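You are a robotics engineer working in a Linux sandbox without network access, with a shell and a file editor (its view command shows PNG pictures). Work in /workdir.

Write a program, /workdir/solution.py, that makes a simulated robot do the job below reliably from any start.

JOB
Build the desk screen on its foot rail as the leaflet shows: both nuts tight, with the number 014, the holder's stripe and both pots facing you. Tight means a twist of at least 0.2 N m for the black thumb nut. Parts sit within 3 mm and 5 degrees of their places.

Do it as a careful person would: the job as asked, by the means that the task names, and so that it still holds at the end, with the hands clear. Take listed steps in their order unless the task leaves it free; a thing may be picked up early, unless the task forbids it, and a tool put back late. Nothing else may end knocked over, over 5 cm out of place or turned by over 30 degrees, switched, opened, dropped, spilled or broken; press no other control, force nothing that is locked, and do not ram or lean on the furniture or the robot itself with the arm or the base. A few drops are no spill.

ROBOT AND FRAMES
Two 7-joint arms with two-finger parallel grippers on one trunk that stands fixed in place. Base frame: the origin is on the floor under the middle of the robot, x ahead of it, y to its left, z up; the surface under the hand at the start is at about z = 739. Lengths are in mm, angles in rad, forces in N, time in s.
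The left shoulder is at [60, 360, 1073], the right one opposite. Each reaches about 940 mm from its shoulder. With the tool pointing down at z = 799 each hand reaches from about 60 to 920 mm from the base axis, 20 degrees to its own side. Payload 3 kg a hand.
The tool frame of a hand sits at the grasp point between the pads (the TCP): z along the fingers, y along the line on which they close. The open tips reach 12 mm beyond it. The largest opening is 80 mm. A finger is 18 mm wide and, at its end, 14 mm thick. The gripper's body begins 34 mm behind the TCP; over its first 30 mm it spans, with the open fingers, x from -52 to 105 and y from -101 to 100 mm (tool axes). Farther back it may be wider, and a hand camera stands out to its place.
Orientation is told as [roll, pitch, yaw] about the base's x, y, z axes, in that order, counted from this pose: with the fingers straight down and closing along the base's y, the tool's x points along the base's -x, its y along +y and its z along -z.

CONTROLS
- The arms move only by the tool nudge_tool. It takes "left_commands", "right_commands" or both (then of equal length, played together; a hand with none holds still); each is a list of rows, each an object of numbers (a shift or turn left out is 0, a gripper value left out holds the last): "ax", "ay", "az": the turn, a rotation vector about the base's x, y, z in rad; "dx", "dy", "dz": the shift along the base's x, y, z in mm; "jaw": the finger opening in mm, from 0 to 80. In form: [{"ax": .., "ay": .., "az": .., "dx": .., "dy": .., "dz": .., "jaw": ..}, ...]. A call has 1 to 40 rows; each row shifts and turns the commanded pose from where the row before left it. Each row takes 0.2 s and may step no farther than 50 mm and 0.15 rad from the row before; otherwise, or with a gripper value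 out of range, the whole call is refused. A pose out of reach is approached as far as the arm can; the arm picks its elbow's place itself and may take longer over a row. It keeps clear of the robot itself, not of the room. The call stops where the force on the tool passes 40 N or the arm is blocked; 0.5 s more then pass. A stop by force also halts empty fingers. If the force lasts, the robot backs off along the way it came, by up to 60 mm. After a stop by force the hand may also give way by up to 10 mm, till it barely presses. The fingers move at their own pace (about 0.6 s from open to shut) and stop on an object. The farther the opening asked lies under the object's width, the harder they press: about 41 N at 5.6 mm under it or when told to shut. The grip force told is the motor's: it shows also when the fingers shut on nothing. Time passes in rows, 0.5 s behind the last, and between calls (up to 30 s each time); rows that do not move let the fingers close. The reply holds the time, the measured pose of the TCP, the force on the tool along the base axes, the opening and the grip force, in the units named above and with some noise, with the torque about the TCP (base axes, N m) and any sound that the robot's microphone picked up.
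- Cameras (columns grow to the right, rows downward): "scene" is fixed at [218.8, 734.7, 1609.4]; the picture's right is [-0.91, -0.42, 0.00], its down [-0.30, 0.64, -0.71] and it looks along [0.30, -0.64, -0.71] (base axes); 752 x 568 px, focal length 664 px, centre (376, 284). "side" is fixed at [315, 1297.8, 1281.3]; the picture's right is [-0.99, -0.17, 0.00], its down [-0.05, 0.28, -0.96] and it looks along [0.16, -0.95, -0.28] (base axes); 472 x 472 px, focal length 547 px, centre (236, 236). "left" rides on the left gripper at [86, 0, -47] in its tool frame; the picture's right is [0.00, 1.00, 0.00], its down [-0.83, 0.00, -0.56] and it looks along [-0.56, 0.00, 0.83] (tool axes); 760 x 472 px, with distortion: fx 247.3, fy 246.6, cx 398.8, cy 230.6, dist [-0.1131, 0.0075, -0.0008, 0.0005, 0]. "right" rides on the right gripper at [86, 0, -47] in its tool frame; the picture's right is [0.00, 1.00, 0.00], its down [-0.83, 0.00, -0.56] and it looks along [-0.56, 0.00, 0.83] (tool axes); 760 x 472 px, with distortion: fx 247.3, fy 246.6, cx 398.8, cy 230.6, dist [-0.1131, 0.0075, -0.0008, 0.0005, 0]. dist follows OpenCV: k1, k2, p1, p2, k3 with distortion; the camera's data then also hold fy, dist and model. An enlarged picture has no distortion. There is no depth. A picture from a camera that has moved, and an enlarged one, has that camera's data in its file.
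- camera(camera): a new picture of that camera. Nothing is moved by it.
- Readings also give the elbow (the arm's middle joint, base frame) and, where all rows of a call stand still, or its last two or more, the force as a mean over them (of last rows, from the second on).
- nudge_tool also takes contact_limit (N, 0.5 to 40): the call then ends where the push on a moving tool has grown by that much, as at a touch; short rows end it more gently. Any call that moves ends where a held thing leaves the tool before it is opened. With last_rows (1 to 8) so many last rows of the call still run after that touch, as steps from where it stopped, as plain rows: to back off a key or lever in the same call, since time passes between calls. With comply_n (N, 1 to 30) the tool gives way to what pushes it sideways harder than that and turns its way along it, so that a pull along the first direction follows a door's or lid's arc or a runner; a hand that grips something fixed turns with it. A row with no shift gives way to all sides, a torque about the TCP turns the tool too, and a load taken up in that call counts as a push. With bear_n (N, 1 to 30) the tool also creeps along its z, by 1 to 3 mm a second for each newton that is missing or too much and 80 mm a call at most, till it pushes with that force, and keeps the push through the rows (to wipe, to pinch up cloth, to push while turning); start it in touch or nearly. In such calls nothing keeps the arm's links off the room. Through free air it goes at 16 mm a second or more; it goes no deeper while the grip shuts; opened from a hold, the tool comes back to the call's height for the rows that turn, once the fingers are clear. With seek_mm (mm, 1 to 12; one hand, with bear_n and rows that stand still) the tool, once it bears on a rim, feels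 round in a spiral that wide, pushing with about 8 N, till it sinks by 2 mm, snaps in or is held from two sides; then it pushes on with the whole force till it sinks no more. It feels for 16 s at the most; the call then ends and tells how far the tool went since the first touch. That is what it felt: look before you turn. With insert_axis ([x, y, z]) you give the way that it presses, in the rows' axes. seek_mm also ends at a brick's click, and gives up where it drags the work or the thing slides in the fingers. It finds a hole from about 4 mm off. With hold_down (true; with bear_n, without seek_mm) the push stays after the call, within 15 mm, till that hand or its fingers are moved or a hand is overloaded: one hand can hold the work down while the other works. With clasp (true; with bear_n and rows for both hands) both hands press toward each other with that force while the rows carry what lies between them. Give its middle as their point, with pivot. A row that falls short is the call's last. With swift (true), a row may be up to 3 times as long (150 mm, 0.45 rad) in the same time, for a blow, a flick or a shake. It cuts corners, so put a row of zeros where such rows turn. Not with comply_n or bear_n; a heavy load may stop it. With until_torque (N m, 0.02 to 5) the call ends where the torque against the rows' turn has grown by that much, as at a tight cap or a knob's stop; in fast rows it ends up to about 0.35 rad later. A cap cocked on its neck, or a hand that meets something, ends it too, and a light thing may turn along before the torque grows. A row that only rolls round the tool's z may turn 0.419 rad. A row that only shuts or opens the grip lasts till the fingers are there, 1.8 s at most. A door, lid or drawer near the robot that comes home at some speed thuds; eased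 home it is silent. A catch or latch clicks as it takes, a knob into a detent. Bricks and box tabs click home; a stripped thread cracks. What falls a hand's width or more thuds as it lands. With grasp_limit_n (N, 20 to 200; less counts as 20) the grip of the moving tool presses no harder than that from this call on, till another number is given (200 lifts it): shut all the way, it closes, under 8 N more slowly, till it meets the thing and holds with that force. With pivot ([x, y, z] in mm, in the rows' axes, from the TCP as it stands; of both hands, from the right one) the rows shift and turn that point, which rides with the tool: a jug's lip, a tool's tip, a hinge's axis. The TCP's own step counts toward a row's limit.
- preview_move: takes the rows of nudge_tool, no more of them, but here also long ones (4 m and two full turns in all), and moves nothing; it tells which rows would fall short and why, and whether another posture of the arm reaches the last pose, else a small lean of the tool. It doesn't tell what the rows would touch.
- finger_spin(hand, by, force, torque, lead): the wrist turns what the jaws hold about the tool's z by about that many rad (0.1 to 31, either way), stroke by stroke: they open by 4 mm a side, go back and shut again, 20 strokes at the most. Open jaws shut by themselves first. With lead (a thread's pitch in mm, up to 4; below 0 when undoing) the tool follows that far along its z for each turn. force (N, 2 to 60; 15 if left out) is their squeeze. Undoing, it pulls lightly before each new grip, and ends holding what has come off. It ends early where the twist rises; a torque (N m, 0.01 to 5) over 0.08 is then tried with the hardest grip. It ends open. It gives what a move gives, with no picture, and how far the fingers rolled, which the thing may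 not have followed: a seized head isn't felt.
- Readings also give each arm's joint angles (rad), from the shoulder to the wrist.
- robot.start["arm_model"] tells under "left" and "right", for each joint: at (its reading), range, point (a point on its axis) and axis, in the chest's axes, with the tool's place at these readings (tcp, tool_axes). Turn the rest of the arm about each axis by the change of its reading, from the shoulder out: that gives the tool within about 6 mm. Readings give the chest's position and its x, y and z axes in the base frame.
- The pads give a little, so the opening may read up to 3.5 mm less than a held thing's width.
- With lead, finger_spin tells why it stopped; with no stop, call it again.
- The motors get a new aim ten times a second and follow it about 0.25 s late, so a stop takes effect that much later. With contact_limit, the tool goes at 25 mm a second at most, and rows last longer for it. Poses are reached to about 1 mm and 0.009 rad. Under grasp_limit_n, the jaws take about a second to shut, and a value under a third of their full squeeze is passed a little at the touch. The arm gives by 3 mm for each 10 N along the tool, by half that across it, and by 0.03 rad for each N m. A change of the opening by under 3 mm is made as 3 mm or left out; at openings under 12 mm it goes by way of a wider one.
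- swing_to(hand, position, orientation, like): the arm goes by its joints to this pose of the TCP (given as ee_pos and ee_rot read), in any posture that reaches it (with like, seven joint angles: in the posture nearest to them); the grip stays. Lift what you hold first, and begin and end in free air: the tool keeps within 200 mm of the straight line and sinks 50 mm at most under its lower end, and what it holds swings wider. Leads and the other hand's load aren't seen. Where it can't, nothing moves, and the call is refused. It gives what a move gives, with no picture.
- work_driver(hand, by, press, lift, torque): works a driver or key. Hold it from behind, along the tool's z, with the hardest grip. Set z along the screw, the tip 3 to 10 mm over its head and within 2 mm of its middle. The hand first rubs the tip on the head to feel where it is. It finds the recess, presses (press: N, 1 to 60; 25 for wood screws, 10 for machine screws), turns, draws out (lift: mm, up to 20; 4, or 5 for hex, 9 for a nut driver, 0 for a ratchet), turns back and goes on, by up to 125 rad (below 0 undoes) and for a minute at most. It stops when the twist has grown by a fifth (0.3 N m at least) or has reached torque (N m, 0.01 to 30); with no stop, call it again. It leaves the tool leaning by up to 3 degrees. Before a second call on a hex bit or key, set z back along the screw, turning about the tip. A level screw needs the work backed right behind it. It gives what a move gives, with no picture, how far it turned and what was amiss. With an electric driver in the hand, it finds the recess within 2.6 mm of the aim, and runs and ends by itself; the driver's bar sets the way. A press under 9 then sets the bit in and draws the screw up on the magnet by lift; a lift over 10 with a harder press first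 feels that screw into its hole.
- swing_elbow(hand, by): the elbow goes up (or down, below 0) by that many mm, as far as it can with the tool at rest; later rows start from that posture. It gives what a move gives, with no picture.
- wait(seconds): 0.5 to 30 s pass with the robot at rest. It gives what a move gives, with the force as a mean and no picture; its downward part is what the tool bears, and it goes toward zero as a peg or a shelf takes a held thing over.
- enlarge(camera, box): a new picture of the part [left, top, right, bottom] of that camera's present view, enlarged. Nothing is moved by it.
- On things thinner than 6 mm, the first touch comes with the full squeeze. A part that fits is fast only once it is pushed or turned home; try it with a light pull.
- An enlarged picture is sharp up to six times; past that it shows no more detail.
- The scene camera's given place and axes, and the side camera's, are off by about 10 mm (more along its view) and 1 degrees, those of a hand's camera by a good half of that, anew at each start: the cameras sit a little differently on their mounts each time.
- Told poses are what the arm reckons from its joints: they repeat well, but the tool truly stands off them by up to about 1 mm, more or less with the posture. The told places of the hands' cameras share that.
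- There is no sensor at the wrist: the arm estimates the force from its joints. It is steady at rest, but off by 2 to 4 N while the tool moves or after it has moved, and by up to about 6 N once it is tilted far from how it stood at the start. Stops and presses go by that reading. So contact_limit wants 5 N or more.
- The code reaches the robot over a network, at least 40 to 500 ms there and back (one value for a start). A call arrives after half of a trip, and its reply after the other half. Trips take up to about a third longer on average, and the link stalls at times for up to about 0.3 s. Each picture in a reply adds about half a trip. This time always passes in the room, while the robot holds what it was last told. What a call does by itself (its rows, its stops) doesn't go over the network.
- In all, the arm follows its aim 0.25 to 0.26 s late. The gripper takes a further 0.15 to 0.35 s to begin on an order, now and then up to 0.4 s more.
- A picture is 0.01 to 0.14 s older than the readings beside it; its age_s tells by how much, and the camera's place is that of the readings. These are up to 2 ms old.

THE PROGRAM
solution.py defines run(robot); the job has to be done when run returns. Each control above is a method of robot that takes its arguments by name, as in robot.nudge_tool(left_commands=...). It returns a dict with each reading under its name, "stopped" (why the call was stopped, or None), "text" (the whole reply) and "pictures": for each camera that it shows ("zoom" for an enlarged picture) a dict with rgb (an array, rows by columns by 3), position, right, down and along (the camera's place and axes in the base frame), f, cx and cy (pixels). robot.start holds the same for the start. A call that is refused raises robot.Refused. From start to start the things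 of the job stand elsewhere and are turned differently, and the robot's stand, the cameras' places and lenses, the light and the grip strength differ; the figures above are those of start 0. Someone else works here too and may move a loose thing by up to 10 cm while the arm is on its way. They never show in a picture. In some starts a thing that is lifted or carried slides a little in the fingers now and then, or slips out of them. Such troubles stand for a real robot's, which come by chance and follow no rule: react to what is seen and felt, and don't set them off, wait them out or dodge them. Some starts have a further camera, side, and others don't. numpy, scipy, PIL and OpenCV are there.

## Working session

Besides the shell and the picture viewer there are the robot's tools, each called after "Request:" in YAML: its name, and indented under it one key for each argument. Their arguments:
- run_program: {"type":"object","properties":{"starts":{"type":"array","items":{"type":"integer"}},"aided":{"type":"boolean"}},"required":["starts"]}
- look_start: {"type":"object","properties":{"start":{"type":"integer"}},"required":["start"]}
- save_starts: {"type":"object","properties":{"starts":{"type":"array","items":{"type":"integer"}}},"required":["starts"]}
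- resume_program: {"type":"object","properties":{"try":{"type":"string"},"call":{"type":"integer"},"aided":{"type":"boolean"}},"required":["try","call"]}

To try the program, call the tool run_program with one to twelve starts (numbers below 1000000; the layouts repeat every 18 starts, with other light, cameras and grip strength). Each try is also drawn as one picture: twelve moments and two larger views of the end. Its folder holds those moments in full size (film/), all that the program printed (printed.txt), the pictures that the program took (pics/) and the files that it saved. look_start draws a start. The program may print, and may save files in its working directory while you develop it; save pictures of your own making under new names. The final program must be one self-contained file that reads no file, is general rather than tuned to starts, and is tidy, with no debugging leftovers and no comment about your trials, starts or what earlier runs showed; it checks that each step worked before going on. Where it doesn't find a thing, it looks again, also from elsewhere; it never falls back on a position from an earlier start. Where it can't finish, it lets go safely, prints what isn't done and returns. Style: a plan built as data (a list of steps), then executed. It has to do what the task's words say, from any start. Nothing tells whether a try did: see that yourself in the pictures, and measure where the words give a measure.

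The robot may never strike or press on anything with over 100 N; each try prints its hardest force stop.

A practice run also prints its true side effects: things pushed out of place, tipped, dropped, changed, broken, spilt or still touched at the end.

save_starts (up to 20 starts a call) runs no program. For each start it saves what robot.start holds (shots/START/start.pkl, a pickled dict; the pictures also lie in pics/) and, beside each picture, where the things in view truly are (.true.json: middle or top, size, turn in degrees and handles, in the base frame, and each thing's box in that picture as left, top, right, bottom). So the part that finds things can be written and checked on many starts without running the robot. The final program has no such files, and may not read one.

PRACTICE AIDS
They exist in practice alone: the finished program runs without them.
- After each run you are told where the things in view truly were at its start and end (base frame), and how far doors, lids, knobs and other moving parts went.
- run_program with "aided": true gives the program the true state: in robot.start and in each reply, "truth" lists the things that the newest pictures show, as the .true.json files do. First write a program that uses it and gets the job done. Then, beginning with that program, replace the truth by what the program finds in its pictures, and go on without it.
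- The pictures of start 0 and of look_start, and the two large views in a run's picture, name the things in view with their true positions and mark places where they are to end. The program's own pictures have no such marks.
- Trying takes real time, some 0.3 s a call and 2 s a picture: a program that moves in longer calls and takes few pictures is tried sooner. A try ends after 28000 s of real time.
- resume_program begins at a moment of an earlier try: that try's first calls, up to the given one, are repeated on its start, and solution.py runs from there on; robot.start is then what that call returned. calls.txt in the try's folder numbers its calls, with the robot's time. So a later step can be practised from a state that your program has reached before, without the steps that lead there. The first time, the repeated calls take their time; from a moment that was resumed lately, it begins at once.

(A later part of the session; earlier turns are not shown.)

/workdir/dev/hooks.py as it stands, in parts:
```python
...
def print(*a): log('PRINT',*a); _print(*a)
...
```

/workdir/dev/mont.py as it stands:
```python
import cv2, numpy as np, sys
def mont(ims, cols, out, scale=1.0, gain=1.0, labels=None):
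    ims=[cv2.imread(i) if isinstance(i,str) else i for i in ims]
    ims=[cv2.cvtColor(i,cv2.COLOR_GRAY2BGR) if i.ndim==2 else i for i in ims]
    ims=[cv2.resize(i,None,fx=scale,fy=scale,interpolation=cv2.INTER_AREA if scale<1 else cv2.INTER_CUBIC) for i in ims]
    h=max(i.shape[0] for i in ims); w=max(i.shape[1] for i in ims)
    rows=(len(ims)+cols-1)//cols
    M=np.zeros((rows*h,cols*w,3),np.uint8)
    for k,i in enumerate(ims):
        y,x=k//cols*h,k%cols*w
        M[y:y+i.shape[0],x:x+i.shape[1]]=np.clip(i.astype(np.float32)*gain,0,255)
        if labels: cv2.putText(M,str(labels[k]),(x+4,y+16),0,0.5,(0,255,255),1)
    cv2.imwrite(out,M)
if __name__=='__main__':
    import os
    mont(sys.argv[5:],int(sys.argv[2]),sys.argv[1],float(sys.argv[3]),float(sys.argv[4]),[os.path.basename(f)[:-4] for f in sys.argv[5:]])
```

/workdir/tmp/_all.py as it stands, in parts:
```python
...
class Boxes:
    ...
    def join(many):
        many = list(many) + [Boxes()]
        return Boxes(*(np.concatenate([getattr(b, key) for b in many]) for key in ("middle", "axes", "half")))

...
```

```bash
cd /workdir; sed -n 38,130p dev/src/25_*; sed -n 1,22p dev/src/27_*; cat dev/src/30_*
```

```text
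        return np.array([a - side, b - side, b + side, a + side]), -Y, GREY

    stripe = np.array([(-55.3, -11.9, 4.2), (55.3, -11.9, 4.2), (55.3, -11.9, 9.7), (-55.3, -11.9, 9.7)])
    plans = {
        "foot rail": dict(blocks=[((-223.6, -16.1, 0), (223.6, 16.1, RAIL_TOP), 1.6, GREY)]
                          + [((k * SPIGOT_X - 5.85, -5.85, RAIL_TOP), (k * SPIGOT_X + 5.85, 5.85, SPIGOT_TOP), 1.5, BLACK)
                             for k in SIDES]
                          + [((k * 223.6, -11.9, 0), (k * 245.5, 11.9, 2.5), 0, GREY) for k in SIDES]),
        "post": dict(blocks=[((-16, -12, 0), (16, 12, POST_TOP), 1, GREY)],
                     cuts=[((k * 9.1, -6.4, 0), (k * 16, 6.4, POST_TOP)) for k in SIDES],
                     rods=[(0, 0, POST_TOP, STUD_TOP, 2.8, GREY)], perch=12),
        "panel": dict(blocks=[((-195.6, -6.05, 0), (195.6, 6.05, PANEL_TOP), 1, WOOD)], perch=8),
        "pocket rail": dict(blocks=[((-195.6, -6, 0), (195.6, 6, POCKET_RAIL_TOP), 1.1, GREY)]
                            + [((k * POCKET_X - 13.4, -17.1, 1), (k * POCKET_X + 13.4, -6, POCKET_TOP), 0.5, BLACK)
                               for k in SIDES],
                            cuts=[((k * POCKET_X - 10.4, -14, 4), (k * POCKET_X + 10.4, -9, POCKET_TOP)) for k in SIDES]),
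        "top rail": dict(blocks=[((-223.5, -13.1, 0), (223.5, 13.1, TOP_RAIL_TOP), 0, GREY)],
                         marks=[(ring(k * x, TOP_RAIL_TOP, r), Z, BLACK) for k in SIDES
                                for x, r in ((SPIGOT_X, 3.9), (PEG_X, 4.3))]),
        "nut": dict(rods=[(0, 0, 3.5, 16, 13.5, BLACK), (0, 0, 0, 3.5, 7, BLACK)], marks=[(ring(0, 16, 3.35), Z, BLACK)]),
        "holder": dict(blocks=[((-65.8, -11.9, 0), (65.8, 11.9, HOLDER_TOP), 1.3, BLUE)],
                       cuts=[((x - half - 0.55, -3.5 / size, SLOT_FLOOR), (x + half + 0.55, 3.5 / size, HOLDER_TOP))
                             for x, half in TILES.values()],
                       rods=[(k * PEG_X, 0, -PEG_LENGTH, 0, 3.0, BLUE) for k in SIDES], marks=[(stripe, -Y, GREY)], perch=5),
        **{name: dict(blocks=[((-half, -3 / size, 0), (half, 3 / size, 52), 0.7, BLUE)], perch=4,
                      marks=[stroke(*ends) for ends in FIGURES[name]])
           for name, (_, half) in TILES.items()},
        **{name: pot(top, colour) for name, (_, top, colour) in POTS.items()},
        "post board": dict(blocks=[((-70, -35, 0), (70, 35, 12), 1, WOOD)]
                           + [((k * 35 - 5.5, -5.5, 12), (k * 35 + 5.5, 5.5, 30), 1, WOOD) for k in SIDES]),
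        "tile stand": dict(blocks=[((-95, -18, 0), (95, 18, 15), 1, WOOD)]),
        "holder rest": dict(blocks=[((-70, -20, 0), (70, 20, 16), 1, WOOD)]),
    }
    return Shape(size, **plans[kind])


@dataclass(eq=False)
class Part:
    kind: str
    shape: Shape
    pose: np.ndarray = None
    merit: float = 0.0   # how well the last survey bore it out
    fixed: bool = False  # built into the screen

    @property
    def boxes(self):
        return self.shape.boxes.at(self.pose)

    @property
    def opaque(self):
        return self.shape.opaque.at(self.pose)

    @property
    def middle(self):
        return apply(self.pose, self.shape.middle)


def lowest(shape, T):
    return shape.boxes.at(T).corners()[..., 2].min()


def resting(shape, up, yaw, place, level):
    """The pose of a shape that lies on a level surface, with that axis up and its middle over the place."""
    T = pose((*place[:2], 0), turn(yaw * Z) @ frame(up, np.roll(up, -1)).T) @ pose(-shape.middle)
    return shifted(T, (level - lowest(shape, T)) * Z)


def tippy(shape, T):
    """Whether a shape that stands like that is easily tipped over."""
    corners = shape.boxes.corners().reshape(-1, 3)
    heights = corners @ T[2, :3]
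    return np.ptp(heights) > 3 * np.sort(np.ptp(corners[heights < heights.min() + 1], axis=0))[1]


def levelled(shape, T, most):
    """The pose with its most upright axis set upright, if that moves no part of the shape by more than most."""
    axis = T[:3, np.abs(T[2, :3]).argmax()]
    level = twisted(T, apply(T, shape.middle), np.cross(axis * np.sign(axis[2]), Z))
    corners = shape.hull.corners()[0]
    return level if np.abs(apply(level, corners) - apply(T, corners)).max() < most else None


def on_table(shape, T, table, most=2.5):
    """The pose set flat on the table, if it nearly is so."""
    level = levelled(shape, T, most)
    if level is not None and abs(lowest(shape, level) - table) < most:
        return shifted(level, (table - lowest(shape, level)) * Z)


def leeway_about(T, axis, across, along, about, tip):
    """Leeway in a pose's own axes, from that across, along and about an axis of the base frame, and tipping it."""
    share = (axis @ T[:3, :3]) ** 2
    return np.r_[share / along ** 2 + (1 - share) / across ** 2, share / about ** 2 + (1 - share) / tip ** 2] ** -0.5
# ---------------------------------------------------------------- the gripper and its grips

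DOWN = np.diag([-1.0, 1.0, -1.0])  # the tool's axes at zero roll, pitch and yaw
OPEN = 80.0
FINGERS = 6  # how many of the hand's boxes are the fingers'


def pointing(yaw, pitch=0.0):
    return turn(yaw * Z) @ turn(pitch * Y) @ DOWN


def hand_boxes(opening):
    """The gripper in its tool frame: the fingers, then its body, its plug, its camera and its flange."""
    fingers = [((-half, k * (opening / 2 + inner), z0), (half, k * (opening / 2 + outer), z1)) for k in SIDES
               for half, inner, outer, z0, z1 in ((9, 0, 14.5, -6, 12), (9.5, 6, 20.5, -14, -6), (10.5, 11, 26, -34, -14))]
    return Boxes.spanning(fingers + [((-31, -102, -100), (31, 102, -34)), ((-53, -17, -80), (-31, 17, -34)),
                                     ((31, -18, -85), (108, 18, -36)), ((-48, -90, -160), (48, 90, -100))])


def hands_at(tools, openings, swept=0.0):
    """The gripper's boxes at many poses and openings, drawn out backward by swept."""
    shut = hand_boxes(0)
# ---------------------------------------------------------------- pictures and edge fitting

class View:
    """An undistorted picture with the pose of its camera (columns: right, down, along) in the base frame."""

    def __init__(self, picture, camera, tool=None, screens=None, hand=0):
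        self.rgb = np.ascontiguousarray(picture["rgb"])
        self.smooth = cv2.GaussianBlur(self.rgb.astype(np.float32), (0, 0), 0.8)
        self.f, self.centre = picture["f"], np.array([picture["cx"], picture["cy"]]) - 0.5
        self.size = np.array(self.rgb.shape[1::-1])
        self.camera, self.tool, self.hand = camera, tool, hand
        self.screens = Boxes() if screens is None else screens

    @property
    def eye(self):
        return self.camera[:3, 3]

    def shift(self, step):
        self.camera, self.screens = shifted(self.camera, step), self.screens.at(pose(step))

    def project(self, points):
        """Pixels and depths of points in the base frame."""
        local = (points - self.eye) @ self.camera[:3, :3]
        depth = local[..., 2]
        return self.f * local[..., :2] / np.maximum(depth, 1)[..., None] + self.centre, depth

    def rays(self, pixels):
        local = (pixels - self.centre) / self.f
        return unit(np.concatenate([local, np.ones_like(local[..., :1])], -1) @ self.camera[:3, :3].T)

    def shows(self, pixels, depth, margin=2):
        u, v, (width, height) = pixels[..., 0], pixels[..., 1], self.size - 1 - margin
        return (depth > 20) & (u > margin) & (u < width) & (v > margin) & (v < height)


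class EdgeSearch:
    """The steps in a picture that lie across a shape's edges, out to some reach (mm) on both sides."""

    SPAN = 12

    def __init__(self, shape, T, view, reach, others):
        eye = apply(inverse(T), view.eye)
        pixels, depth = view.project(apply(T, shape.edges[:, :3]))
        inside = np.nonzero(view.shows(pixels, depth))[0]
        stride = max(1, round(3 * np.median(depth[inside]) / view.f), len(inside) // 900) if len(inside) else 1
        edges = shape.edges[inside[::stride]]
        points, blur, seen = shape.outline(eye, edges)
        points = apply(T, points)
        seen[seen] = ~Boxes.join([others, view.screens]).hide(view.eye, points[seen])
        self.points, self.blur, self.family = points[seen], blur[seen], np.abs(edges[seen, 3:6]).argmax(1)
        along = edges[seen, 3:6] @ T[:3, :3].T
        self.across = unit(np.cross(along, self.points - view.eye))
        pixels, _ = view.project(self.points)
        tangent = unit(view.project(self.points + 0.1 * along)[0] - pixels)
        normal = tangent[:, ::-1] * (1, -1)
        gain = ((view.project(self.points + 0.1 * self.across)[0] - pixels) * normal).sum(1) / 0.1
        self.pixel = 1 / np.abs(gain)
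        self.offset = self.strength = np.zeros((0, 1))
        if len(pixels):
            self._find_steps(view, pixels, tangent, normal * np.sign(gain)[:, None], reach)

    def _find_steps(self, view, pixels, tangent, normal, reach):
        pitch = np.maximum(0.7, max(0.25, reach / (self.SPAN - 2)) / self.pixel)[:, None]
        places = np.arange(-self.SPAN, self.SPAN + 1) * pitch
        grid = pixels[:, None] + places[..., None] * normal[:, None]
        profile = sum(cv2.remap(view.smooth, (grid + k * tangent[:, None]).astype(np.float32), None,
                                cv2.INTER_LINEAR, borderMode=cv2.BORDER_REPLICATE) for k in (-2.4, -0.8, 0.8, 2.4)) / 4
        light = (profile[:, 2:] + profile[:, :-2]).mean(-1) / 2
        step = np.linalg.norm(profile[:, 2:] - profile[:, :-2], axis=-1) / (light + 25)
        before, here, after = step[:, :-2], step[:, 1:-1], step[:, 2:]
        peak = (here >= before) & (here > after)
        fine = np.where(peak, 0.5 * (after - before) / (2 * here - before - after + 1e-9), 0)
        self.offset = (places[:, 2:-2] + fine * pitch) * self.pixel[:, None]
        self.strength = np.where(peak, here ** 2 / (here ** 2 + 0.045 ** 2) * (0.6 + 0.4 * np.minimum(here / 0.3, 1)), 0)


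def merged(searches):
    """One search with the samples of all."""
    for key in ("points", "family", "across", "blur", "pixel", "offset", "strength"):
        setattr(searches[0], key, np.concatenate([getattr(search, key) for search in searches]))
    return searches[0]


def edge_targets(search, moved, spread):
    """For samples moved by that much: how far they should go on, how surely, and how well they match."""
    variance = spread ** 2 + search.blur ** 2 + (0.6 * search.pixel) ** 2
    miss = search.offset - moved[:, None]
    like = search.strength * np.exp(-0.5 * miss ** 2 / variance[:, None])
    match = like.sum(1)
    return (like * miss).sum(1) / (match + 1e-9), match / (match + 0.12) / variance, np.minimum(match, 1)


@dataclass
class Fit:
    pose: np.ndarray
    support: float = 0.0      # the share of the edges in sight that the pictures show, each direction counting alike
    samples: int = 0
    doubt: np.ndarray = None  # covariance of the shift and the turn, in the shape's own axes

    @property
    def merit(self):
        return self.support * self.samples / (self.samples + 25)

    @property
    def evidence(self):
        """As merit, with credit for explaining more of the same pictures."""
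        return self.merit * np.sqrt(self.samples)


def fit_pose(shape, T, views, reach, leeway=None, others=None, start=None):
    """Lays a shape's edges on those in the pictures, from the pose start (or T) on.

    leeway: how far it may shift (mm) and turn (rad) from T along and about its own axes.
    """
    leeway = np.array([30, 30, 30, 0.3, 0.3, 0.3] if leeway is None else leeway, float)
    stiffness = np.diag(1 / leeway ** 2)
    now, others = (T if start is None else start), (Boxes() if others is None else others)
    for last in (False, False, False, True):
        searches = [EdgeSearch(shape, now, view, reach, others) for view in views]
        searches = [s for s in searches if len(s.points)]
        if not searches:
            return Fit(now, doubt=np.diag(leeway ** 2))
        found = merged(searches)
        across = found.across @ now[:3, :3]
        slope = np.c_[across, np.cross(apply(inverse(now), found.points) - shape.middle, across)]
        gone = inverse(T) @ now
        gone = np.r_[apply(gone, shape.middle) - shape.middle, rotvec(gone[:3, :3])]
        change = np.zeros(6)
        for spread in np.geomspace(reach / 2, max(0.15, reach / 6), 10):
            miss, weight, match = edge_targets(found, slope @ change, spread)
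            normal = (slope.T * weight) @ slope / 8 + stiffness
            change += np.linalg.solve(normal, slope.T @ (weight * miss) / 8 - stiffness @ (gone + change))
        now = now @ pose(shape.middle + change[:3], turn(change[3:])) @ pose(-shape.middle)
        if not last:
            reach = max(0.9, reach / 2.2, min(reach, np.abs(slope @ change).max()))
    match = edge_targets(found, slope @ change, 0.3)[2]
    weight = 1 / (np.bincount(found.family)[found.family] + 40)
    return Fit(now, float(np.average(match, weights=weight)), len(match), np.linalg.inv(normal))


def search_pose(shape, T, views, leeway, others, pivot=None):
    """As fit_pose, but it also tries from farther off in those directions that have much leeway."""
    def fit(start):
        return fit_pose(shape, T, views, 3.0, leeway, others, start)

    pivot = shape.middle if pivot is None else pivot
    strides = np.r_[[4.5] * 3, [4.5 / max(30, np.linalg.norm(shape.hull.corners() - pivot, axis=-1).max())] * 3]
    hops = [k * strides * way for way, free in zip(np.eye(6), leeway / strides) for k in range(-24, 25) if 0 < abs(k) < 2 * free]
    best = fit(T)
    for _ in range(4):
        rivals = [fit(best.pose @ pose(pivot + hop[:3], turn(hop[3:])) @ pose(-pivot)) for hop in hops]
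        rival = max(rivals, key=lambda found: found.evidence, default=best)
        if rival.evidence <= 1.08 * best.evidence:
            break
        best = rival
    return best


def adjust(views, parts, size):
    """Fits parts that lie flat on the table, the table's height, the kit's size and the tilt of each hand's camera
    to the views all at once. Moves the parts and the views; gives the size."""
    leeway = np.r_[10, 0.02, [0.003] * 6, [5, 5, 0.05] * len(parts)]
    gone = np.zeros(len(leeway))
    for reach in (5, 4, 3, 2):
        searches, slopes = [], []
        for k, part in enumerate(parts):
            others = Boxes.join(other.opaque for other in parts if other is not part)
            for view in views:
                search = EdgeSearch(part.shape, part.pose, view, reach, others)
                if len(search.points):
                    across, lever = search.across, search.points - (*part.middle[:2], lowest(part.shape, part.pose))
                    slope = np.zeros((len(across), len(leeway)))
                    slope[:, :2] = np.c_[across[:, 2], (across * lever).sum(1)]
                    slope[:, 2 + 3 * view.hand:][:, :3] = np.cross(across, search.points - view.tool[:3, 3]) @ view.tool[:3, :3]
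                    slope[:, 8 + 3 * k:][:, :3] = np.c_[across[:, :2], np.cross(lever, across)[:, 2]]
                    searches.append(search)
                    slopes.append(slope)
        found, slope, change = merged(searches), np.concatenate(slopes), np.zeros(len(leeway))
        for spread in np.geomspace(reach / 2, reach / 6, 8):
            miss, weight, _ = edge_targets(found, slope @ change, spread)
            change += np.linalg.solve((slope.T * weight) @ slope / 8 + np.diag(leeway ** -2),
                                      slope.T @ (weight * miss) / 8 - (gone + change) / leeway ** 2)
        gone, size = gone + change, size * (1 + change[1])
        for part, (x, y, yaw) in zip(parts, change[8:].reshape(-1, 3)):
            T, level = pose(part.middle + (x, y, 0), turn(yaw * Z) @ part.pose[:3, :3]), lowest(part.shape, part.pose)
            part.shape = shape_of(part.kind, size)
            T = T @ pose(-part.shape.middle)
            part.pose = shifted(T, (level + change[0] - lowest(part.shape, T)) * Z)
        for view in views:
            view.camera = view.tool @ pose(R=turn(change[2 + 3 * view.hand:][:3])) @ inverse(view.tool) @ view.camera
    return size
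```

```bash
cd /workdir; dev/lg 027_start21 "MOVE holder" 75
```

```text
[1671 c709] study holder merit 0.49 [0. 0.9 -0.2 10.5 0. -0. ] low 0.0 err(-0.1 0.6 -1.1|0 -0) o050
[1671 c709] CARRY holder: holder from [730. -518. 806.] right w25.6 tilt 67>22 at [1. 0. 18.] cost 8.0 SEAT
[1693 c718] picked w 25.3 F [0.5 0.4 -2.4] o051
[1722 c734] sight off 2.9 err(-1.0 -1.2 0.5|0 1) shifts [-0.8 -1.4 -0.4] [-0.2 -1.2 -0.1] [-0. -0. -0.] o052
[1736 c743] hangs_back 0.2 o053
[1739 c744] slide_in True [0.5 -0.1 0.3 -6.3 -1.8 0.5]
[1770 c761] confirm holder merit 0.57 [-1.1 -1.3 0.1 -59. 4. -2.4] low 258.9 ERR(-2.4 0.1 -0.1|-0 3) o054
[1784 c768] study tile 0 merit 0.65 ev 11 14 10 [0.6 0.9 0. 0. -0. -7.4] low 4.3 err(-0.3 0.1 -0.6|0 0) o055
[1784 c768] CARRY tile 0: tile 0 from [414. 233. 767.] left w6.0 tilt 0>0 at [0. 0. 46.] cost 3.6 SEAT
[1799 c776] picked w 6.4 F [-0.4 -1.3 -0.6] o056
[1821 c790] sight off 3.1 err(-2.1 0.4 -0.1|-0 0) shifts [-1.3 -0.4 0.8] [-1.8 -0.2 0.6] [-1.5 0.2 -0.4] o057
[1837 c800] hangs_back -0.0 o058
[1840 c801] slide_in True [-0.8 0.1 0.7 -2.6 -3.9 -1.6]
[1859 c813] confirm tile 0 merit 0.65 ev 10 15 9 [-0.4 -0.7 0.8 3.3 -2.1 -20.8] low 275.5 err(-1.7 -0.0 0.6|-1 0) o059
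[1876 c821] study tile 1 merit 0.67 ev 7 13 [0.5 0.7 0. 0. -0. -13.1] low 4.3 err(-0.4 0.2 -0.6|0 0) o060
[1876 c821] CARRY tile 1: tile 1 from [424. 169. 767.] left w6.0 tilt 0>0 at [0. 0. 46.] cost 3.3 SEAT
[1892 c829] picked w 6.4 F [0.4 -1. -1.4] o061
[1914 c843] sight off 3.0 err(-2.2 0.3 0.4|-0 1) shifts [-2.1 -0.2 0.5] [-2. -0.2 0. ] [-1.5 -0.3 -0.2] o062
[1933 c852] left  7 touch c F [0. -0.8 -0.8] M [120. 40. -110.] w 6.4 
[1933 c852] slide_in False [-0.6 -0.3 11.1 -2.6 1.6 1.3]
[1950 c864] sight off 1.3 err(-2.2 0.1 0.2|-0 0) shifts [-1.9 -0.5 0.6] [-1.9 -0.4 0.2] [-1.9 0. 0.4] o063
[1967 c873] left  6 touch c F [0.9 -0.5 0.6] M [20. 20. 20.] w 6.4 
[1967 c873] slide_in False [0.3 0.3 11.6 -0.8 -1.7 4.2]
[1986 c885] sight off 0.5 err(-2.2 0.2 0.2|-0 0) shifts [-2. -0.5 0.5] [-2. -0.4 -0. ] [-1.8 -0.7 0.3] o064
[2002 c894] left  5 touch c F [-1.1 -0.2 0.1] M [50. -170. -140.] w 6.4 
[2002 c894] slide_in False [-0.6 -0.2 12.5 -6.3 1.5 2.6]
[2018 c906] sight off 1.7 err(-1.7 -0.2 0.1|-0 -0) shifts [-1.8 -0.3 0.4] [-2.1 -0.4 -0.1] [-1.6 -0. 0.1] o065
[2034 c915] left  6 touch c F [0.2 -1.5 -0.8] M [130. -60. -110.] w 6.4 
[2034 c915] slide_in False [0.4 0.2 11.1 -2.7 1.5 -5.2]
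[2051 c927] sight off 1.2 err(-2.1 -0.0 -0.6|-1 0) shifts [-2.2 -0.3 0.5] [-2.3 -0.4 0. ] [-2. -0.8 0.2] o066
[2069 c936] left  6 touch c F [0.9 -0.8 -0.7] M [130. 30. 10.] w 6.4 
[2069 c936] slide_in False [-0.2 0.7 13. 0.3 -3.4 3.2]
[2086 c948] sight off 1.1 err(-1.8 0.1 -0.7|-0 0) shifts [-2. -0.3 0.4] [-2.3 -0.6 0.1] [-2. 0.1 0.3] o067
[2102 c958] hangs_back -1.3 o068
[2105 c959] slide_in True [-0.3 0.5 -0.3 0.8 0.3 3.8]
[2125 c971] confirm tile 1 merit 0.67 ev 7 14 [-0.2 -0.8 0.5 16.3 -2. -36.3] low 275.2 ERR(-2.6 0.5 0.3|-2 1) o069
[2142 c979] study tile 4 merit 0.55 [0.7 0.8 0. -0. -0. -12.2] low 4.3 err(-0.4 0.3 -0.6|-0 0) o070
[2142 c979] CARRY tile 4: tile 4 from [403. 302. 767.] left w6.0 tilt 0>0 at [0. 0. 46.] cost 4.0 SEAT
[2161 c989] picked w 6.4 F [-1.7 -1.2 -1.7] o071
[2183 c1003] sight off 4.6 ERR(3.0 2.7 -0.6|0 0) shifts [-2.8 -0.1 0.2] [-2.7 0.3 0.5] [-2.9 0.2 -0.4] o072
[2202 c1012] left  6 touch c F [-0.9 0.1 0.2] M [-40. -230. -160.] w 6.4 
[2202 c1012] slide_in False [1.1 0.4 12.5 -3.8 -1.3 -1.4]
[2221 c1024] sight off 0.6 ERR(2.7 2.4 -0.3|1 0) shifts [-3.1 -0.3 0.1] [-2.6 0.3 0.4] [-2.9 0.2 -0.3] o073
[2240 c1033] left  7 touch c F [0.5 0.6 -0.4] M [20. -130. -220.] w 6.4 
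[2240 c1033] slide_in False [0.3 0.1 12.4 3.7 0.6 1.2]
[2259 c1045] sight off 0.7 ERR(2.7 2.9 -0.5|1 0) shifts [-2.9 -0.1 0.5] [-2.3 0.1 0.4] [-3.2 0.3 -0.2] o074
[2278 c1054] left  6 touch c F [1.4 -1. -0.5] M [90. 80. -200.] w 6.4 
[2278 c1054] slide_in False [0. 0.1 12.5 2.3 -0.8 1.1]
[2296 c1066] sight off 0.9 err(2.1 2.3 -0.5|1 0) shifts [-2.7 -0.4 0. ] [-2.4 0.3 0.3] [-3.2 0.5 0.1] o075
[2315 c1075] left  6 touch c F [0.5 -1. -0.2] M [-110. -10. -150.] w 6.4 
[2315 c1075] slide_in False [0.3 0.1 12.8 -4.6 -0.4 -1.7]
[2333 c1087] sight off 0.4 ERR(2.3 2.8 -0.7|1 0) shifts [-2.7 -0.3 0.1] [-2.6 0.1 0.3] [-3.2 0.4 -0. ] o076
[2352 c1096] left  7 touch c F [0. 1.4 0.6] M [-240. -160. -50.] w 6.4 
[2352 c1096] slide_in False [-0.2 -0.3 12.5 1. 6.5 -0.2]
[2372 c1108] sight off 0.9 ERR(2.5 2.7 -0.4|1 -0) shifts [-2.9 -0.5 0.1] [-2.6 0.3 0.4] [-3.1 0.2 -0.2] o077
[2390 c1117] left  6 touch c F [-0.5 -0.7 0.5] M [-20. -250. -60.] w 6.4 
[2390 c1117] slide_in False [-0.2 0.8 12.4 2.5 -0.3 -0.9]
[2393 c1119] PRINT tile 4: the tile 4 doesn't go in
[2393 c1119] CARRY tile 4: tile 4 from [682. 115. 1076.] left w6.0 tilt 0>0 at [0. 0. 46.] cost 5.1 SEAT
[2411 c1132] sight off 1.6 ERR(2.8 2.8 -3.0|1 -1) shifts [-2.9 -0.3 0.2] [-2. 0.9 0.8] [-3. 0.5 0. ] o078
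[2429 c1141] hangs_back -1.2 o079
[2438 c1143] left  5 touch c F [0.4 -0.1 -0.8] M [10. -60. -90.] w 6.4 
[2438 c1143] slide_in False [-0. 0.8 10.5 1.3 -2.2 0.8]
[2455 c1155] sight off 0.8 ERR(3.0 3.2 -2.6|1 -1) shifts [-2.8 -0.2 0.2] [-2.2 0.7 0.8] [-3.1 0.4 0.3] o080
[2473 c1163] left  6 touch c F [0.5 -2.6 0.1] M [110. -30. -150.] w 6.4 
[2473 c1164] hangs_back 5.1 o081
[2473 c1164] slide_in False [0.7 0. 10.3 3.5 0.1 -4.6]
[2496 c1176] sight off 3.2 ERR(3.7 2.2 -0.3|1 1) shifts [-2.9 -0.4 0.1] [-2.3 0.2 0.3] [-3.1 0.4 0. ] o082
[2515 c1185] left  6 touch c F [0.6 0.5 1.1] M [-30. -160. 70.] w 6.4 
[2515 c1185] slide_in False [-0. 0.4 12.7 -1.3 5.2 0.2]
[2532 c1197] sight off 0.9 ERR(3.0 2.1 -0.6|1 -0) shifts [-2.8 -0.2 0.2] [-2.6 0.3 0.4] [-2.9 0.6 -0.2] o083
[2551 c1206] left  7 touch c F [1.2 0. -1. ] M [-40. -150. -110.] w 6.4 
[2551 c1206] slide_in False [0.4 0.2 12.5 -1.5 1.3 4.8]
[2570 c1218] sight off 0.6 ERR(2.9 2.5 -0.4|1 0) shifts [-2.7 -0.4 0.3] [-2.4 0.2 0.2] [-3. 0.3 -0.2] o084
[2588 c1227] left  7 touch c F [0.3 -0.3 -1. ] M [60. -50. -80.] w 6.4 
```

```bash
cd /workdir; ls runs/027_start21 | grep -E "o06[27]|o07[2]"; python3 dev/mont.py tmp/m.jpg 1 0.85 1 runs/027_start21/o062*.jpg runs/027_start21/o072*.jpg; cat dev/rp.py
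```

```text
o062_sighttile1.jpg
o062_sighttile1.pkl
o067_sighttile1.jpg
o067_sighttile1.pkl
o072_sighttile4.jpg
o072_sighttile4.pkl
"""replay helpers for saved runs"""
from lib import *
class _R:
    class Refused(Exception): pass
def builder(run,d,bare=None):
    r=_R(); r.start=pickle.load(open(f'/workdir/runs/{run}/first.pkl','rb')); b=Builder(r); w=b.world
    w.size,w.table,w.greys,w.leaflets=d['size'],d['table'],d['greys'],Boxes(*d['leaf'])
    if bare is not None: w.bare=np.unpackbits(bare)[:CELLS.prod()].reshape(CELLS)>0
    sh={}
    w.parts=[Part(k,sh.setdefault(k,None) or sh.__setitem__(k,shape_of(k,w.size)) or sh[k],T,m,f) for k,T,m,f in d['parts']]; w.foot=w.parts[0] if w.parts else None
    for h,(mount,T,load,grip,grasp,jaw,q,width) in zip(b.hands,d['hands']):
        h.pose=h.aim=T; h.mount,h.calibrated,h.grip,h.grasp,h.jaw,h.joints,h.width=mount,True,grip,grasp,jaw,q,width; h.load=None if load is None else w.parts[load]
    return b
def state(run,call):
    return builder(run,*pickle.load(open(f'/workdir/runs/{run}/state{call}.pkl','rb')))
def shot(run,n):
    f=glob.glob(f'/workdir/runs/{run}/o{n:03d}*.pkl')[0] if isinstance(n,int) else n; d=pickle.load(open(f,'rb'))
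    views=[View(dict(rgb=cv2.imdecode(v['rgb'],1),f=v['f'],cx=v['centre'][0]+.5,cy=v['centre'][1]+.5),v['camera'],v['tool'],Boxes(*v['screens']),v['hand']) for v in d['views']]
    return views,d
def crop(v,items,at,r=22,n=400,gain=None):
    c,d=v.project(np.array([at])); k=n/2/(r*v.f/d[0]); M=np.array([[k,0,n/2-k*c[0,0]],[0,k,n/2-k*c[0,1]]])
    im=cv2.warpAffine(v.rgb[...,::-1],M,(n,n),flags=cv2.INTER_CUBIC).astype(float); im=np.clip(255*(im/np.percentile(im,97))**0.6,0,255).astype(np.uint8).copy()
    for j,(sh,T) in enumerate(items):
        p,_,seen=sh.outline(apply(inverse(T),v.eye),sh.edges); px,_=v.project(apply(T,p[seen]))
        for u,w in px@M[:,:2].T+M[:,2]:
            if abs(u)<2000 and abs(w)<2000: cv2.circle(im,(int(u*16),int(w*16)),14,[(255,255,0),(0,255,0)][j%2],-1,cv2.LINE_AA,4)
    return im[::-1,::-1].copy()
```

View /workdir/tmp/m.jpg

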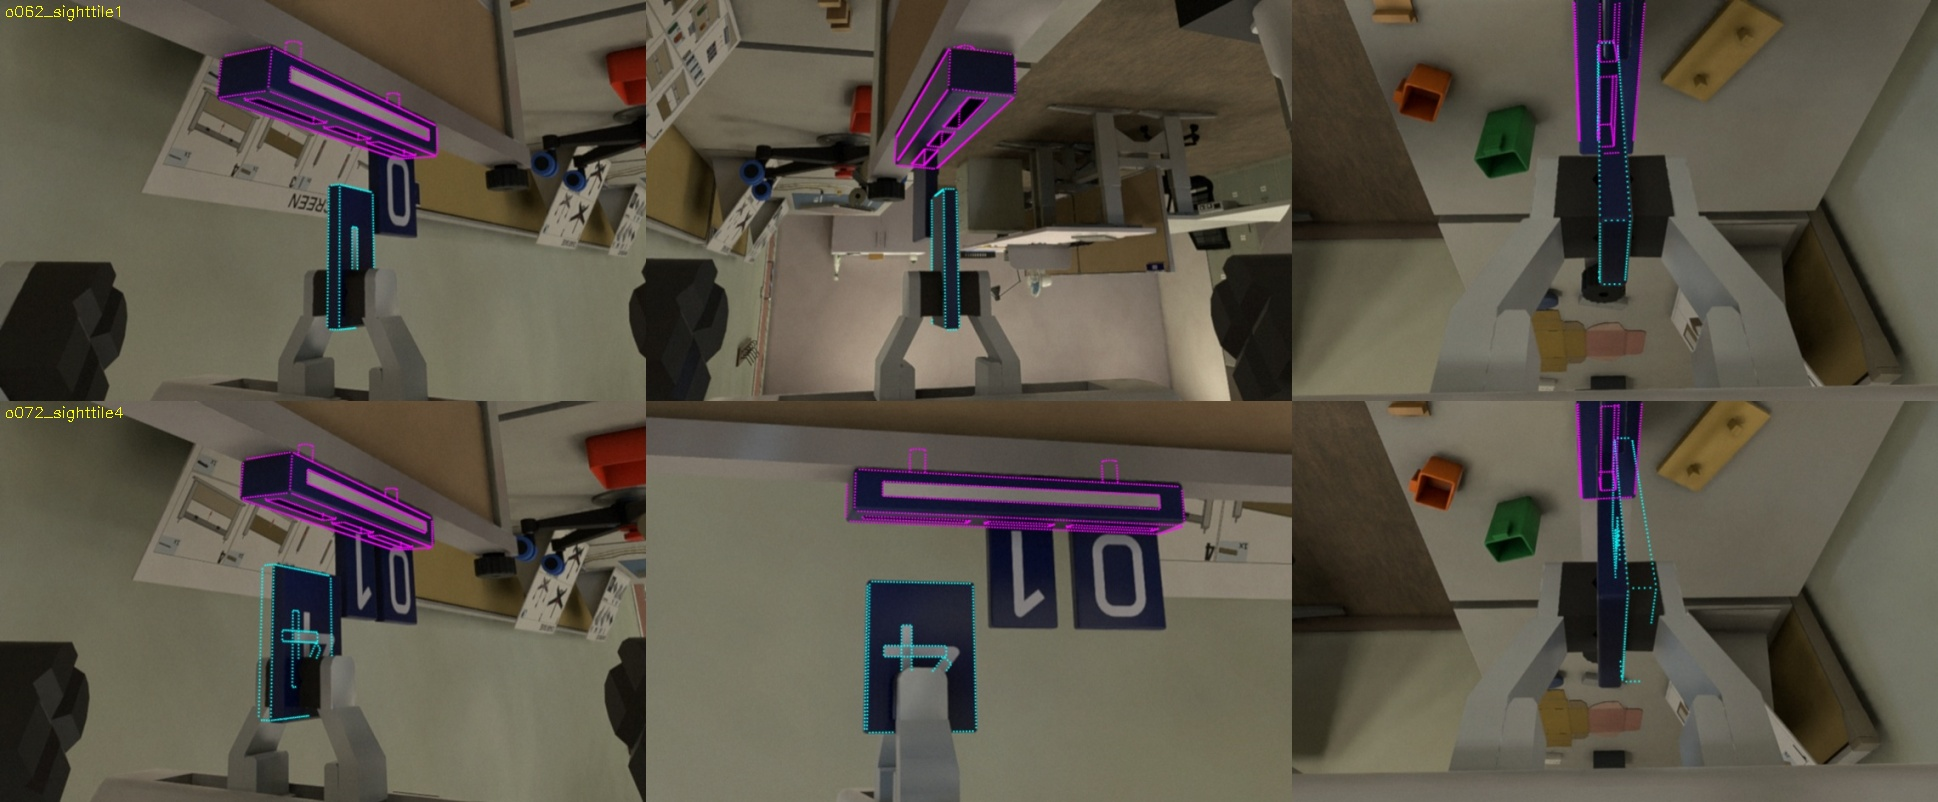

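```bash
cd /workdir; dev/lg 027_start23 "survey" 22; echo ...; dev/lg 027_start23 "MOVE left nut" 70 "bring\|swing\|search\|MOVE\|survey" 200
```

```text
[26 c24] survey o000 size 1.060 table 741.8 [True, True] tol:49[408 160] pol:46[474 178] nut:62[378 -301] nut:56[502 -167] cup:40[549 -36] cay:28[671 -316] pal:64[527 589
[68 c33] study post merit 0.58 [-0.3 0.2 0. 0. -0. 11. ] low 0.0 err(0.5 -0.0 -0.9|1 0) o001
[68 c33] CARRY left post: post from [744. 19. 860.] left w25.4 tilt 0>0 at [0. 0. 233.] cost 3.4 SEAT
[81 c41] picked w 25.3 F [1.7 0.3 -2.4] o002
[106 c58] sight off 1.4 err(-0.2 -0.9 -0.3|0 0) shifts [0.3 -1. 0.4] [0.7 -1.5 -0.1] [0. 0. 0.] o003
[124 c70] hangs_back 0.0 o004
[128 c72] slide_in True [-0.1 0.7 0.7 2.4 -1. -0. ]
[146 c83] study cup merit 0.44 [-0.5 0.6 -0.4 -0. -0. -6.8] low 0.0 err(0.4 -0.1 -0.5|0 0) o005
[146 c83] CARRY cup: cup from [548. -35. 781.] right w59.3 tilt 0>0 at [0. -0. 72.] cost 9.5 to [799. -363.] up [0. 0. 1.]
[174 c96] picked w 59.6 F [0.3 0.3 -1.4] o006
[184 c102] right  9 touch F [-1.7 -2. 1.9] M [140. -220. 50.] w 59.6 
[200 c113] study post merit 0.43 [-0.7 1.5 0. 0. 0. 82. ] low -0.0 ERR(-1.1 -0.5 -0.9|5 0) o007
[200 c113] CARRY right post: post from [479. -280. 860.] right w25.4 tilt 0>0 at [0. 0. 233.] cost 3.4 SEAT
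[214 c121] picked w 25.3 F [-0.8 -0.4 -2. ] o008
[238 c137] sight off 4.2 err(0.0 -0.4 -0.6|-1 0) shifts [0.2 0.5 -0.5] [0.5 -0.5 -0.8] [-0. -0. 0.] o009
[256 c149] hangs_back 0.0 o010
[260 c151] slide_in True [-0.5 -0.2 0.5 -0.1 4.8 -2.5]
[281 c165] study pocket rail merit 0.50 [-0.6 0. 0. 0. 0. 0.4] low 0.0 err(0.8 -0.1 -0.3|0 0) o011
[281 c165] CARRY pocket rail: pocket rail from [474. 179. 758.] right w12.7 tilt 0>0 at [0. 0. 23.] cost 8.2 to [561. -438.] up [0. 0. 1.]
[307 c178] picked w 12.8 F [-0.3 -0.5 -2.3] o012
[320 c184] right  9 touch F [-0.2 -0.3 1.4] M [150. 90. 90.] w 12.8 
[344 c199] study holder merit 0.64 [-0.6 0.7 -0.8 -2.4 -0.6 0. ] low 0.7 err(-0.3 -0.1 1.1|-0 0) o013
...
[785 c466] study nut merit 0.64 [0.2 -0.6 -0. 0. 0. -271.5] low -0.0 err(0.7 0.2 0.2|0 0) o032
[785 c466] CARRY left nut: nut from [378. -301. 752.] left w28.6 tilt 0>0 at [-0. 0. 16.] cost 4.9 SEAT
[804 c477] picked w 52.5 F [0.1 -1. 1.5] o033
[804 c477] PRINT left nut: the nut isn't under the hand
[856 c510] study nut merit 0.59 [0.4 0.1 0. -0. 0. -30.7] low 0.0 err(-0.0 -0.3 0.2|0 0) o035
[856 c510] CARRY left nut: nut from [502. -166. 752.] right w28.6 tilt 0>0 at [-0. 0. 16.] cost 9.8 to [458. -144.] up [0. 0. 1.]
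[875 c520] picked w 28.8 F [-0.1 0.1 -0.4] o036
[884 c525] right  8 touch F [-1.1 0.5 2.6] M [-20. 0. -170.] w 28.4 
[900 c536] study nut merit 0.61 [0.1 -0.4 -0. -0. 0. -118.5] low -0.0 err(0.0 -0.4 0.2|0 0) o037
[900 c536] CARRY left nut: nut from [458. -144. 752.] left w28.6 tilt 0>0 at [-0. -0. 16.] cost 4.8 SEAT
[926 c550] picked w 28.7 F [0.8 -0.4 -2.4] o038
[944 c563] sight off 3.6 err(-0.4 -2.1 -1.3|0 2) shifts [-0.8 2.2 -0.5] [0.1 -0.7 0. ] [-1.1 -0.4 -0.1] o039
[958 c572] left  6 touch c F [0.5 0.9 0.5] M [-50. -30. -190.] w 28.7 
[958 c572] slide_in False [-0.2 -0.8 12.7 -0.8 1. 1.7]
[971 c584] sight off 0.6 err(-1.1 -1.8 -1.0|0 -0) shifts [-0.7 2.1 -0.5] [-0.1 -0.6 0. ] [-1.1 -0.3 -0.1] o040
[985 c593] slide_in True [-0.2 0.2 6.1 3.5 1.9 -7.2]
[1001 c594] stop finger_spin left None F [-0.6 2.1 0.2] M [-190. -110. -200.] w 44.5 fingers rolled: 2.496 strokes: 3
[1001 c595] nut height 6.5 o041
[1067 c597] stop finger_spin left None F [-1.6 0.2 -1.4] M [10. -330. -200.] w 44.3 fingers rolled: 17.104 strokes: 6
[1067 c598] nut height 2.9 o042
[1131 c600] stop finger_spin left None F [1.6 0.9 -1.7] M [-210. 70. -60.] w 44.3 fingers rolled: 15.708 strokes: 6
[1131 c601] nut height 0.6 o043
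[1167 c603] stop finger_spin left the twist at the wrist rose to the torque asked for F [-1.8 0.3 -0.5] M [-110. -360. -160.] w 44.3 fingers rolled: 4.102 strokes: 4
[1167 c604] nut height -0.6 o044
[1195 c620] twist -0.28
[1210 c621] stop finger_spin left the twist at the wrist rose to the torque asked for F [-0.7 0.9 -0.7] M [0. -100. -110.] w 43.9 fingers rolled: 1.117 strokes: 3
[1210 c622] nut height -0.5 o045
[1239 c638] twist 0.34
[1239 c638] screwed: tcp over goal 17.0 M [-20. 50. 300.]
[1261 c652] study nut merit 0.61 [-0.2 0.2 -0. 0. -0. -80.2] low -0.0 err(0.1 0.2 0.2|0 0) o046
[1261 c652] CARRY right nut: nut from [374. -394. 752.] right w28.6 tilt 0>0 at [0. -0. 16.] cost 5.9 SEAT
[1279 c662] picked w 28.4 F [-2.2 -1.3 -0.4] o047
[1301 c677] sight off 1.8 err(1.9 1.3 0.4|0 1) shifts [1.6 0.4 -0.5] [1.1 0.7 -0.1] [1.2 0.1 0.5] o048
[1312 c686] right  5 touch F [-1.3 -1.6 2.3] M [200. 0. 30.] w 28.4 
[1312 c686] slide_in False [0.4 -0.2 13.7 -2.8 -3.6 0.4]
[1329 c699] sight off 0.8 err(1.3 1.1 0.6|0 -0) shifts [1.6 0.2 -0.7] [1.2 1. -0.4] [1.1 0.1 0.7] o049
[1339 c707] right  5 touch F [-1.4 -0.2 1.4] M [220. -70. 100.] w 28.4 
[1339 c707] slide_in False [0.6 -0.5 14.3 -6.2 -4. 1. ]
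[1356 c720] sight off 1.0 err(2.0 0.9 0.5|0 0) shifts [1.6 2.2 0. ] [1.5 0.7 -0.8] [1.1 0.3 0.4] o050
[1368 c729] right  5 touch F [-0.8 -0.1 2.8] M [120. -80. -80.] w 28.4 
[1368 c729] slide_in False [0.2 -0.4 14.6 -4.6 0.7 1.4]
[1383 c741] sight off 1.3 err(1.2 1.4 -0.1|0 -0) shifts [1.3 0.1 -0.4] [1.2 0.6 -0.5] [1.2 0.1 0.5] o051
[1395 c750] right  6 touch F [-0.7 -0.9 1.5] M [-90. 130. 80.] w 28.4 
[1395 c750] slide_in False [0.2 0.3 13.9 -2.4 5.5 1.7]
[1411 c763] sight off 0.4 err(1.2 1.5 0.6|0 -1) shifts [1.3 0.6 -0.4] [1.1 0.7 -0.5] [1.2 0.2 0.7] o052
[1424 c772] slide_in True [0.7 0.2 6.8 -2.4 -6.1 2.8]
[1431 c773] stop finger_spin right None F [-0.1 0.2 0.5] M [20. -70. -110.] w 44.4 fingers rolled: 2.496 strokes: 2
[1431 c774] nut height 6.1 o053
[1494 c776] stop finger_spin right None F [-0.5 -0.2 1.2] M [230. 350. -20.] w 44.4 fingers rolled: 16.057 strokes: 6
[1494 c777] nut height 2.8 o054
[1557 c779] stop finger_spin right None F [-1.4 0. 0.4] M [290. 130. 140.] w 44.3 fingers rolled: 15.708 strokes: 6
[1557 c780] nut height -0.3 o055
[1593 c782] stop finger_spin right the twist at the wrist rose to the torque asked for F [-1.9 0.4 1. ] M [170. -80. 180.] w 44.3 fingers rolled: 4.992 strokes: 4
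[1593 c783] nut height -0.3 o056
[1622 c799] twist 0.17
[1634 c800] stop finger_spin right the twist at the wrist rose to the torque asked for F [-1.6 -1.4 0.9] M [230. 60. 80.] w 44.4 fingers rolled: 0.035 strokes: 2
[1634 c801] nut height -0.2 o057
[1662 c817] twist -0.05
[1674 c818] stop finger_spin right the twist at the wrist rose to the torque asked for F [-1.3 0.1 0.7] M [-30. 50. 0.] w 44.3 fingers rolled: 0.017 strokes: 2
[1674 c819] nut height -0.3 o058
[1702 c835] twist -0.13
[1715 c836] stop finger_spin right the twist at the wrist rose to the torque asked for F [-1.1 -1.6 1.4] M [210. 50. -210.] w 44.5 fingers rolled: 0.017 strokes: 2
[1715 c837] nut height -0.4 o059
[1743 c853] twist 0.07
[1755 c854] stop finger_spin right the twist at the wrist rose to the torque asked for F [-1.8 0.4 1.3] M [70. -60. -140.] w 44.3 fingers rolled: 0.017 strokes: 2
[1755 c855] nut height -0.5 o060
[1784 c871] twist -0.07
[1795 c872] stop finger_spin right the twist at the wrist rose to the torque asked for F [-2.4 -0.5 2.2] M [-90. -80. -20.] w 44.3 fingers rolled: 0.017 strokes: 2
[1795 c872] PRINT The right nut may not be tight.
[1795 c872] screwed: tcp over goal 17.2 M [-90. -80. -20.]
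```

```bash
cd /workdir; dev/lg 027_start28 "survey" 24 "" 260; ls runs/027_start28 | grep state
```

```text
[26 c24] survey o000 size 0.978 table 744.6 [True, True] tol:54[552 76] pol:52[752 35] nut:58[748 -216] nut:49[518 -405] cup:39[561 -245] cay:53[907 -117] pal:60[625 400] pal:61[640 467] pot:61[516 -325] pot:39[645 -551] hor:57[440 -190] ti4:33[449 196] ti0:32
[65 c32] study post merit 0.67 [-0.1 -0.4 0. 0. 0. -0.2] low 0.0 err(-0.1 0.6 -1.1|-1 0) o001
[65 c32] CARRY left post: post from [516. -325. 853.] left w23.5 tilt 22>23 at [-1. 0. 212.] cost 4.5 SEAT
[87 c44] picked w 23.5 F [-1.2 -1.3 -1.1] o002
[87 c44] PRINT left post: the left hand finds no free way
[87 c44] CARRY left post: post from [515. -326. 898.] left w23.5 tilt 22>22 at [-1. 0. 212.] cost 5.3 SEAT
[87 c44] PRINT left post: the left hand finds no free way
[87 c44] CARRY left post: post from [515. -326. 898.] left w23.5 tilt 22>23 at [-1. 0. 212.] cost 5.8 SEAT
[87 c44] PRINT left post: the left hand finds no free way
[87 c44] CARRY left post: post from [515. -326. 898.] left w23.5 tilt 22>22 at [-1. 0. 212.] cost 7.3 SEAT
[87 c44] PRINT left post: the left hand finds no free way
[87 c44] CARRY left post: post from [515. -326. 898.] left w23.5 tilt 22>23 at [-1. 0. 212.] cost 7.8 SEAT
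[87 c44] PRINT left post: the left hand finds no free way
[87 c44] CARRY left post: post from [515. -326. 898.] left w23.5 tilt 22>22 at [-1. 0. 212.] cost 9.3 SEAT
[87 c44] PRINT left post: the left hand finds no free way
[87 c44] CARRY left post: post from [515. -326. 898.] left w23.5 tilt 22>23 at [-1. 0. 212.] cost 9.7 to [399. -72.] up [0. 0. 1.]
[87 c44] PRINT left post: the left hand finds no free way
[87 c44] CARRY left post: post from [515. -326. 898.] left w23.5 tilt 22>23 at [-1. 0. 212.] cost 9.8 to [402. -63.] up [0. 0. 1.]
[87 c44] PRINT left post: the left hand finds no free way
[87 c44] CARRY left post: post from [515. -326. 898.] left w23.5 tilt 22>23 at [-1. 0. 212.] cost 9.8 SEAT
[87 c44] PRINT left post: the left hand finds no free way
[87 c44] CARRY right post: post from [515. -326. 898.] left w23.5 tilt 22>23 at [-1. 0. 212.] cost 10.0 to [408. -322.] up [0. 0. 1.]
[124 c53] PRINT Not done: left post, right post, lower panel, pocket rail, upper panel, top rail, left nut, right nut, holder, tile 0, tile 1, tile 4, caddy, cup
[124 c53] END real 178 cpu 54
state24.pkl
state44.pkl
```

```bash
cd /workdir/dev; cat > /tmp/t.py <<'E'
import pickle,glob,sys
for run in sorted(glob.glob('/workdir/runs/027_start*')):
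    if run.endswith('png'): continue
    out=[]
    for f in sorted(glob.glob(run+'/o*heightnut.pkl')):
        d=pickle.load(open(f,'rb')); v=d['views'][0]
        n=[t for t in v['truth'] or [] if 'nut' in t['name'] and 'centre' in t]
        n=min(n,key=lambda t:sum((a-b)**2 for a,b in zip(t['centre'],v['tool'][:3,3])))
        out.append('%s z%.1f y%.0f'%(f.split('/')[-1][1:4],n['centre'][2],n['yaw']))
    print(run[-7:],' | '.join(out))
print(n)
E
python3 /tmp/t.py; grep -h "twist\|finger_spin" ../runs/027_start{18,20,21,26}/log.txt | sed 's/F \[.*\] w/w/; s/stop finger_spin//; s/the twist at the wrist rose to the torque asked for/TORQ/; s/  */ /g' | grep -v None | cut -c1-90
```

```text
start18 032 z1020.0 y67 | 033 z1017.0 y-111 | 034 z1015.0 y71 | 035 z1014.0 y145 | 041 z1020.0 y77 | 042 z1017.0 y-134 | 043 z1014.0 y47 | 044 z1014.0 y158 | 045 z1014.0 y151 | 046 z1014.0 y150 | 047 z1014.0 y148 | 048 z1014.0 y147
start20 032 z984.0 y150 | 033 z981.0 y-126 | 034 z979.0 y54 | 035 z979.0 y-60 | 036 z979.0 y-67 | 040 z984.0 y-157 | 041 z982.0 y-15 | 042 z979.0 y171 | 043 z979.0 y-9 | 044 z979.0 y-12 | 045 z979.0 y-12
start21 035 z1020.0 y99 | 036 z1017.0 y-158 | 037 z1015.0 y178 | 038 z1015.0 y157 | 039 z1015.0 y155 | 046 z1020.0 y-129 | 047 z1017.0 y14 | 048 z1015.0 y-59 | 049 z1015.0 y-73
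start23 041 z1023.0 y-34 | 042 z1020.0 y65 | 043 z1018.0 y-114 | 044 z1017.0 y-6 | 045 z1017.0 y-9 | 053 z1023.0 y115 | 054 z1021.0 y-85 | 055 z1018.0 y95 | 056 z1017.0 y143 | 057 z1017.0 y139 | 058 z1017.0 y138 | 059 z1017.0 y137 | 060 z1017.0 y137
start26 033 z1012.0 y73 | 034 z1009.0 y165 | 035 z1006.0 y-13 | 036 z1005.0 y86 | 037 z1005.0 y74 | 041 z1012.0 y40 | 042 z1009.0 y-155 | 043 z1007.0 y27 | 044 z1005.0 y56 | 045 z1005.0 y40 | 046 z1005.0 y39 | 047 z1005.0 y38 | 048 z1005.0 y36
start28 
{'name': 'black thumb nut', 'centre': [670.0, -141.0, 1005.0], 'size': [28.0, 28.0, 16.0], 'yaw': 36.0, 'tilt': 0, 'foot_top_z': [997.0, 1013.0]}
[ 814 c430] right TORQ w 44.2 fingers rolled: 4.555 strokes: 4
[ 841 c447] twist 0.26
[1133 c537] right TORQ w 44.2 fingers rolled: 4.084 strokes: 4
[1160 c554] twist 0.06
[1172 c555] right TORQ w 44.5 fingers rolled: 0.035 strokes: 2
[1199 c572] twist -0.09
[1210 c573] right TORQ w 44.2 fingers rolled: 0.017 strokes: 2
[1238 c590] twist 0.00
[1249 c591] right TORQ w 44.3 fingers rolled: 0.0 strokes: 2
[1276 c608] twist 0.06
[1287 c609] right TORQ w 44.2 fingers rolled: 0.017 strokes: 2
[1314 c626] twist 0.03
[1326 c627] right TORQ w 44.2 fingers rolled: 0.017 strokes: 2
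[1040 c461] left TORQ w 38.6 fingers rolled: 2.409 strokes: 3
[1073 c478] twist 0.15
[1139 c479] left TORQ w 38.6 fingers rolled: 11.432 strokes: 7
[1172 c496] twist 0.19
[1541 c558] right TORQ w 38.6 fingers rolled: 0.506 strokes: 2
[1574 c575] twist 0.33
[1125 c510] left TORQ w 45.6 fingers rolled: 13.247 strokes: 7
[1159 c527] twist 0.04
[1171 c528] left TORQ w 45.4 fingers rolled: 0.035 strokes: 2
[1205 c545] twist 0.15
[1218 c546] left TORQ w 45.4 fingers rolled: 0.035 strokes: 2
[1251 c563] twist 0.26
[1567 c662] right TORQ w 45.6 fingers rolled: 13.526 strokes: 7
[1600 c679] twist 0.10
[1613 c680] right TORQ w 45.6 fingers rolled: 0.035 strokes: 2
[1647 c697] twist 0.27
[1008 c469] left TORQ w 41.3 fingers rolled: 10.385 strokes: 6
[1039 c486] twist 0.01
[1051 c487] left TORQ w 42.2 fingers rolled: 0.035 strokes: 2
[1082 c504] twist 0.22
[1348 c559] right TORQ w 41.3 fingers rolled: 11.711 strokes: 6
[1378 c576] twist -0.01
[1391 c577] right TORQ w 42.2 fingers rolled: 0.017 strokes: 2
[1422 c594] twist -0.01
[1434 c595] right TORQ w 41.3 fingers rolled: 0.017 strokes: 2
[1465 c612] twist 0.05
[1477 c613] right TORQ w 41.3 fingers rolled: 0.017 strokes: 2
[1507 c630] twist 0.05
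[1519 c631] right TORQ w 41.3 fingers rolled: 0.017 strokes: 2
[1550 c648] twist 0.21
```

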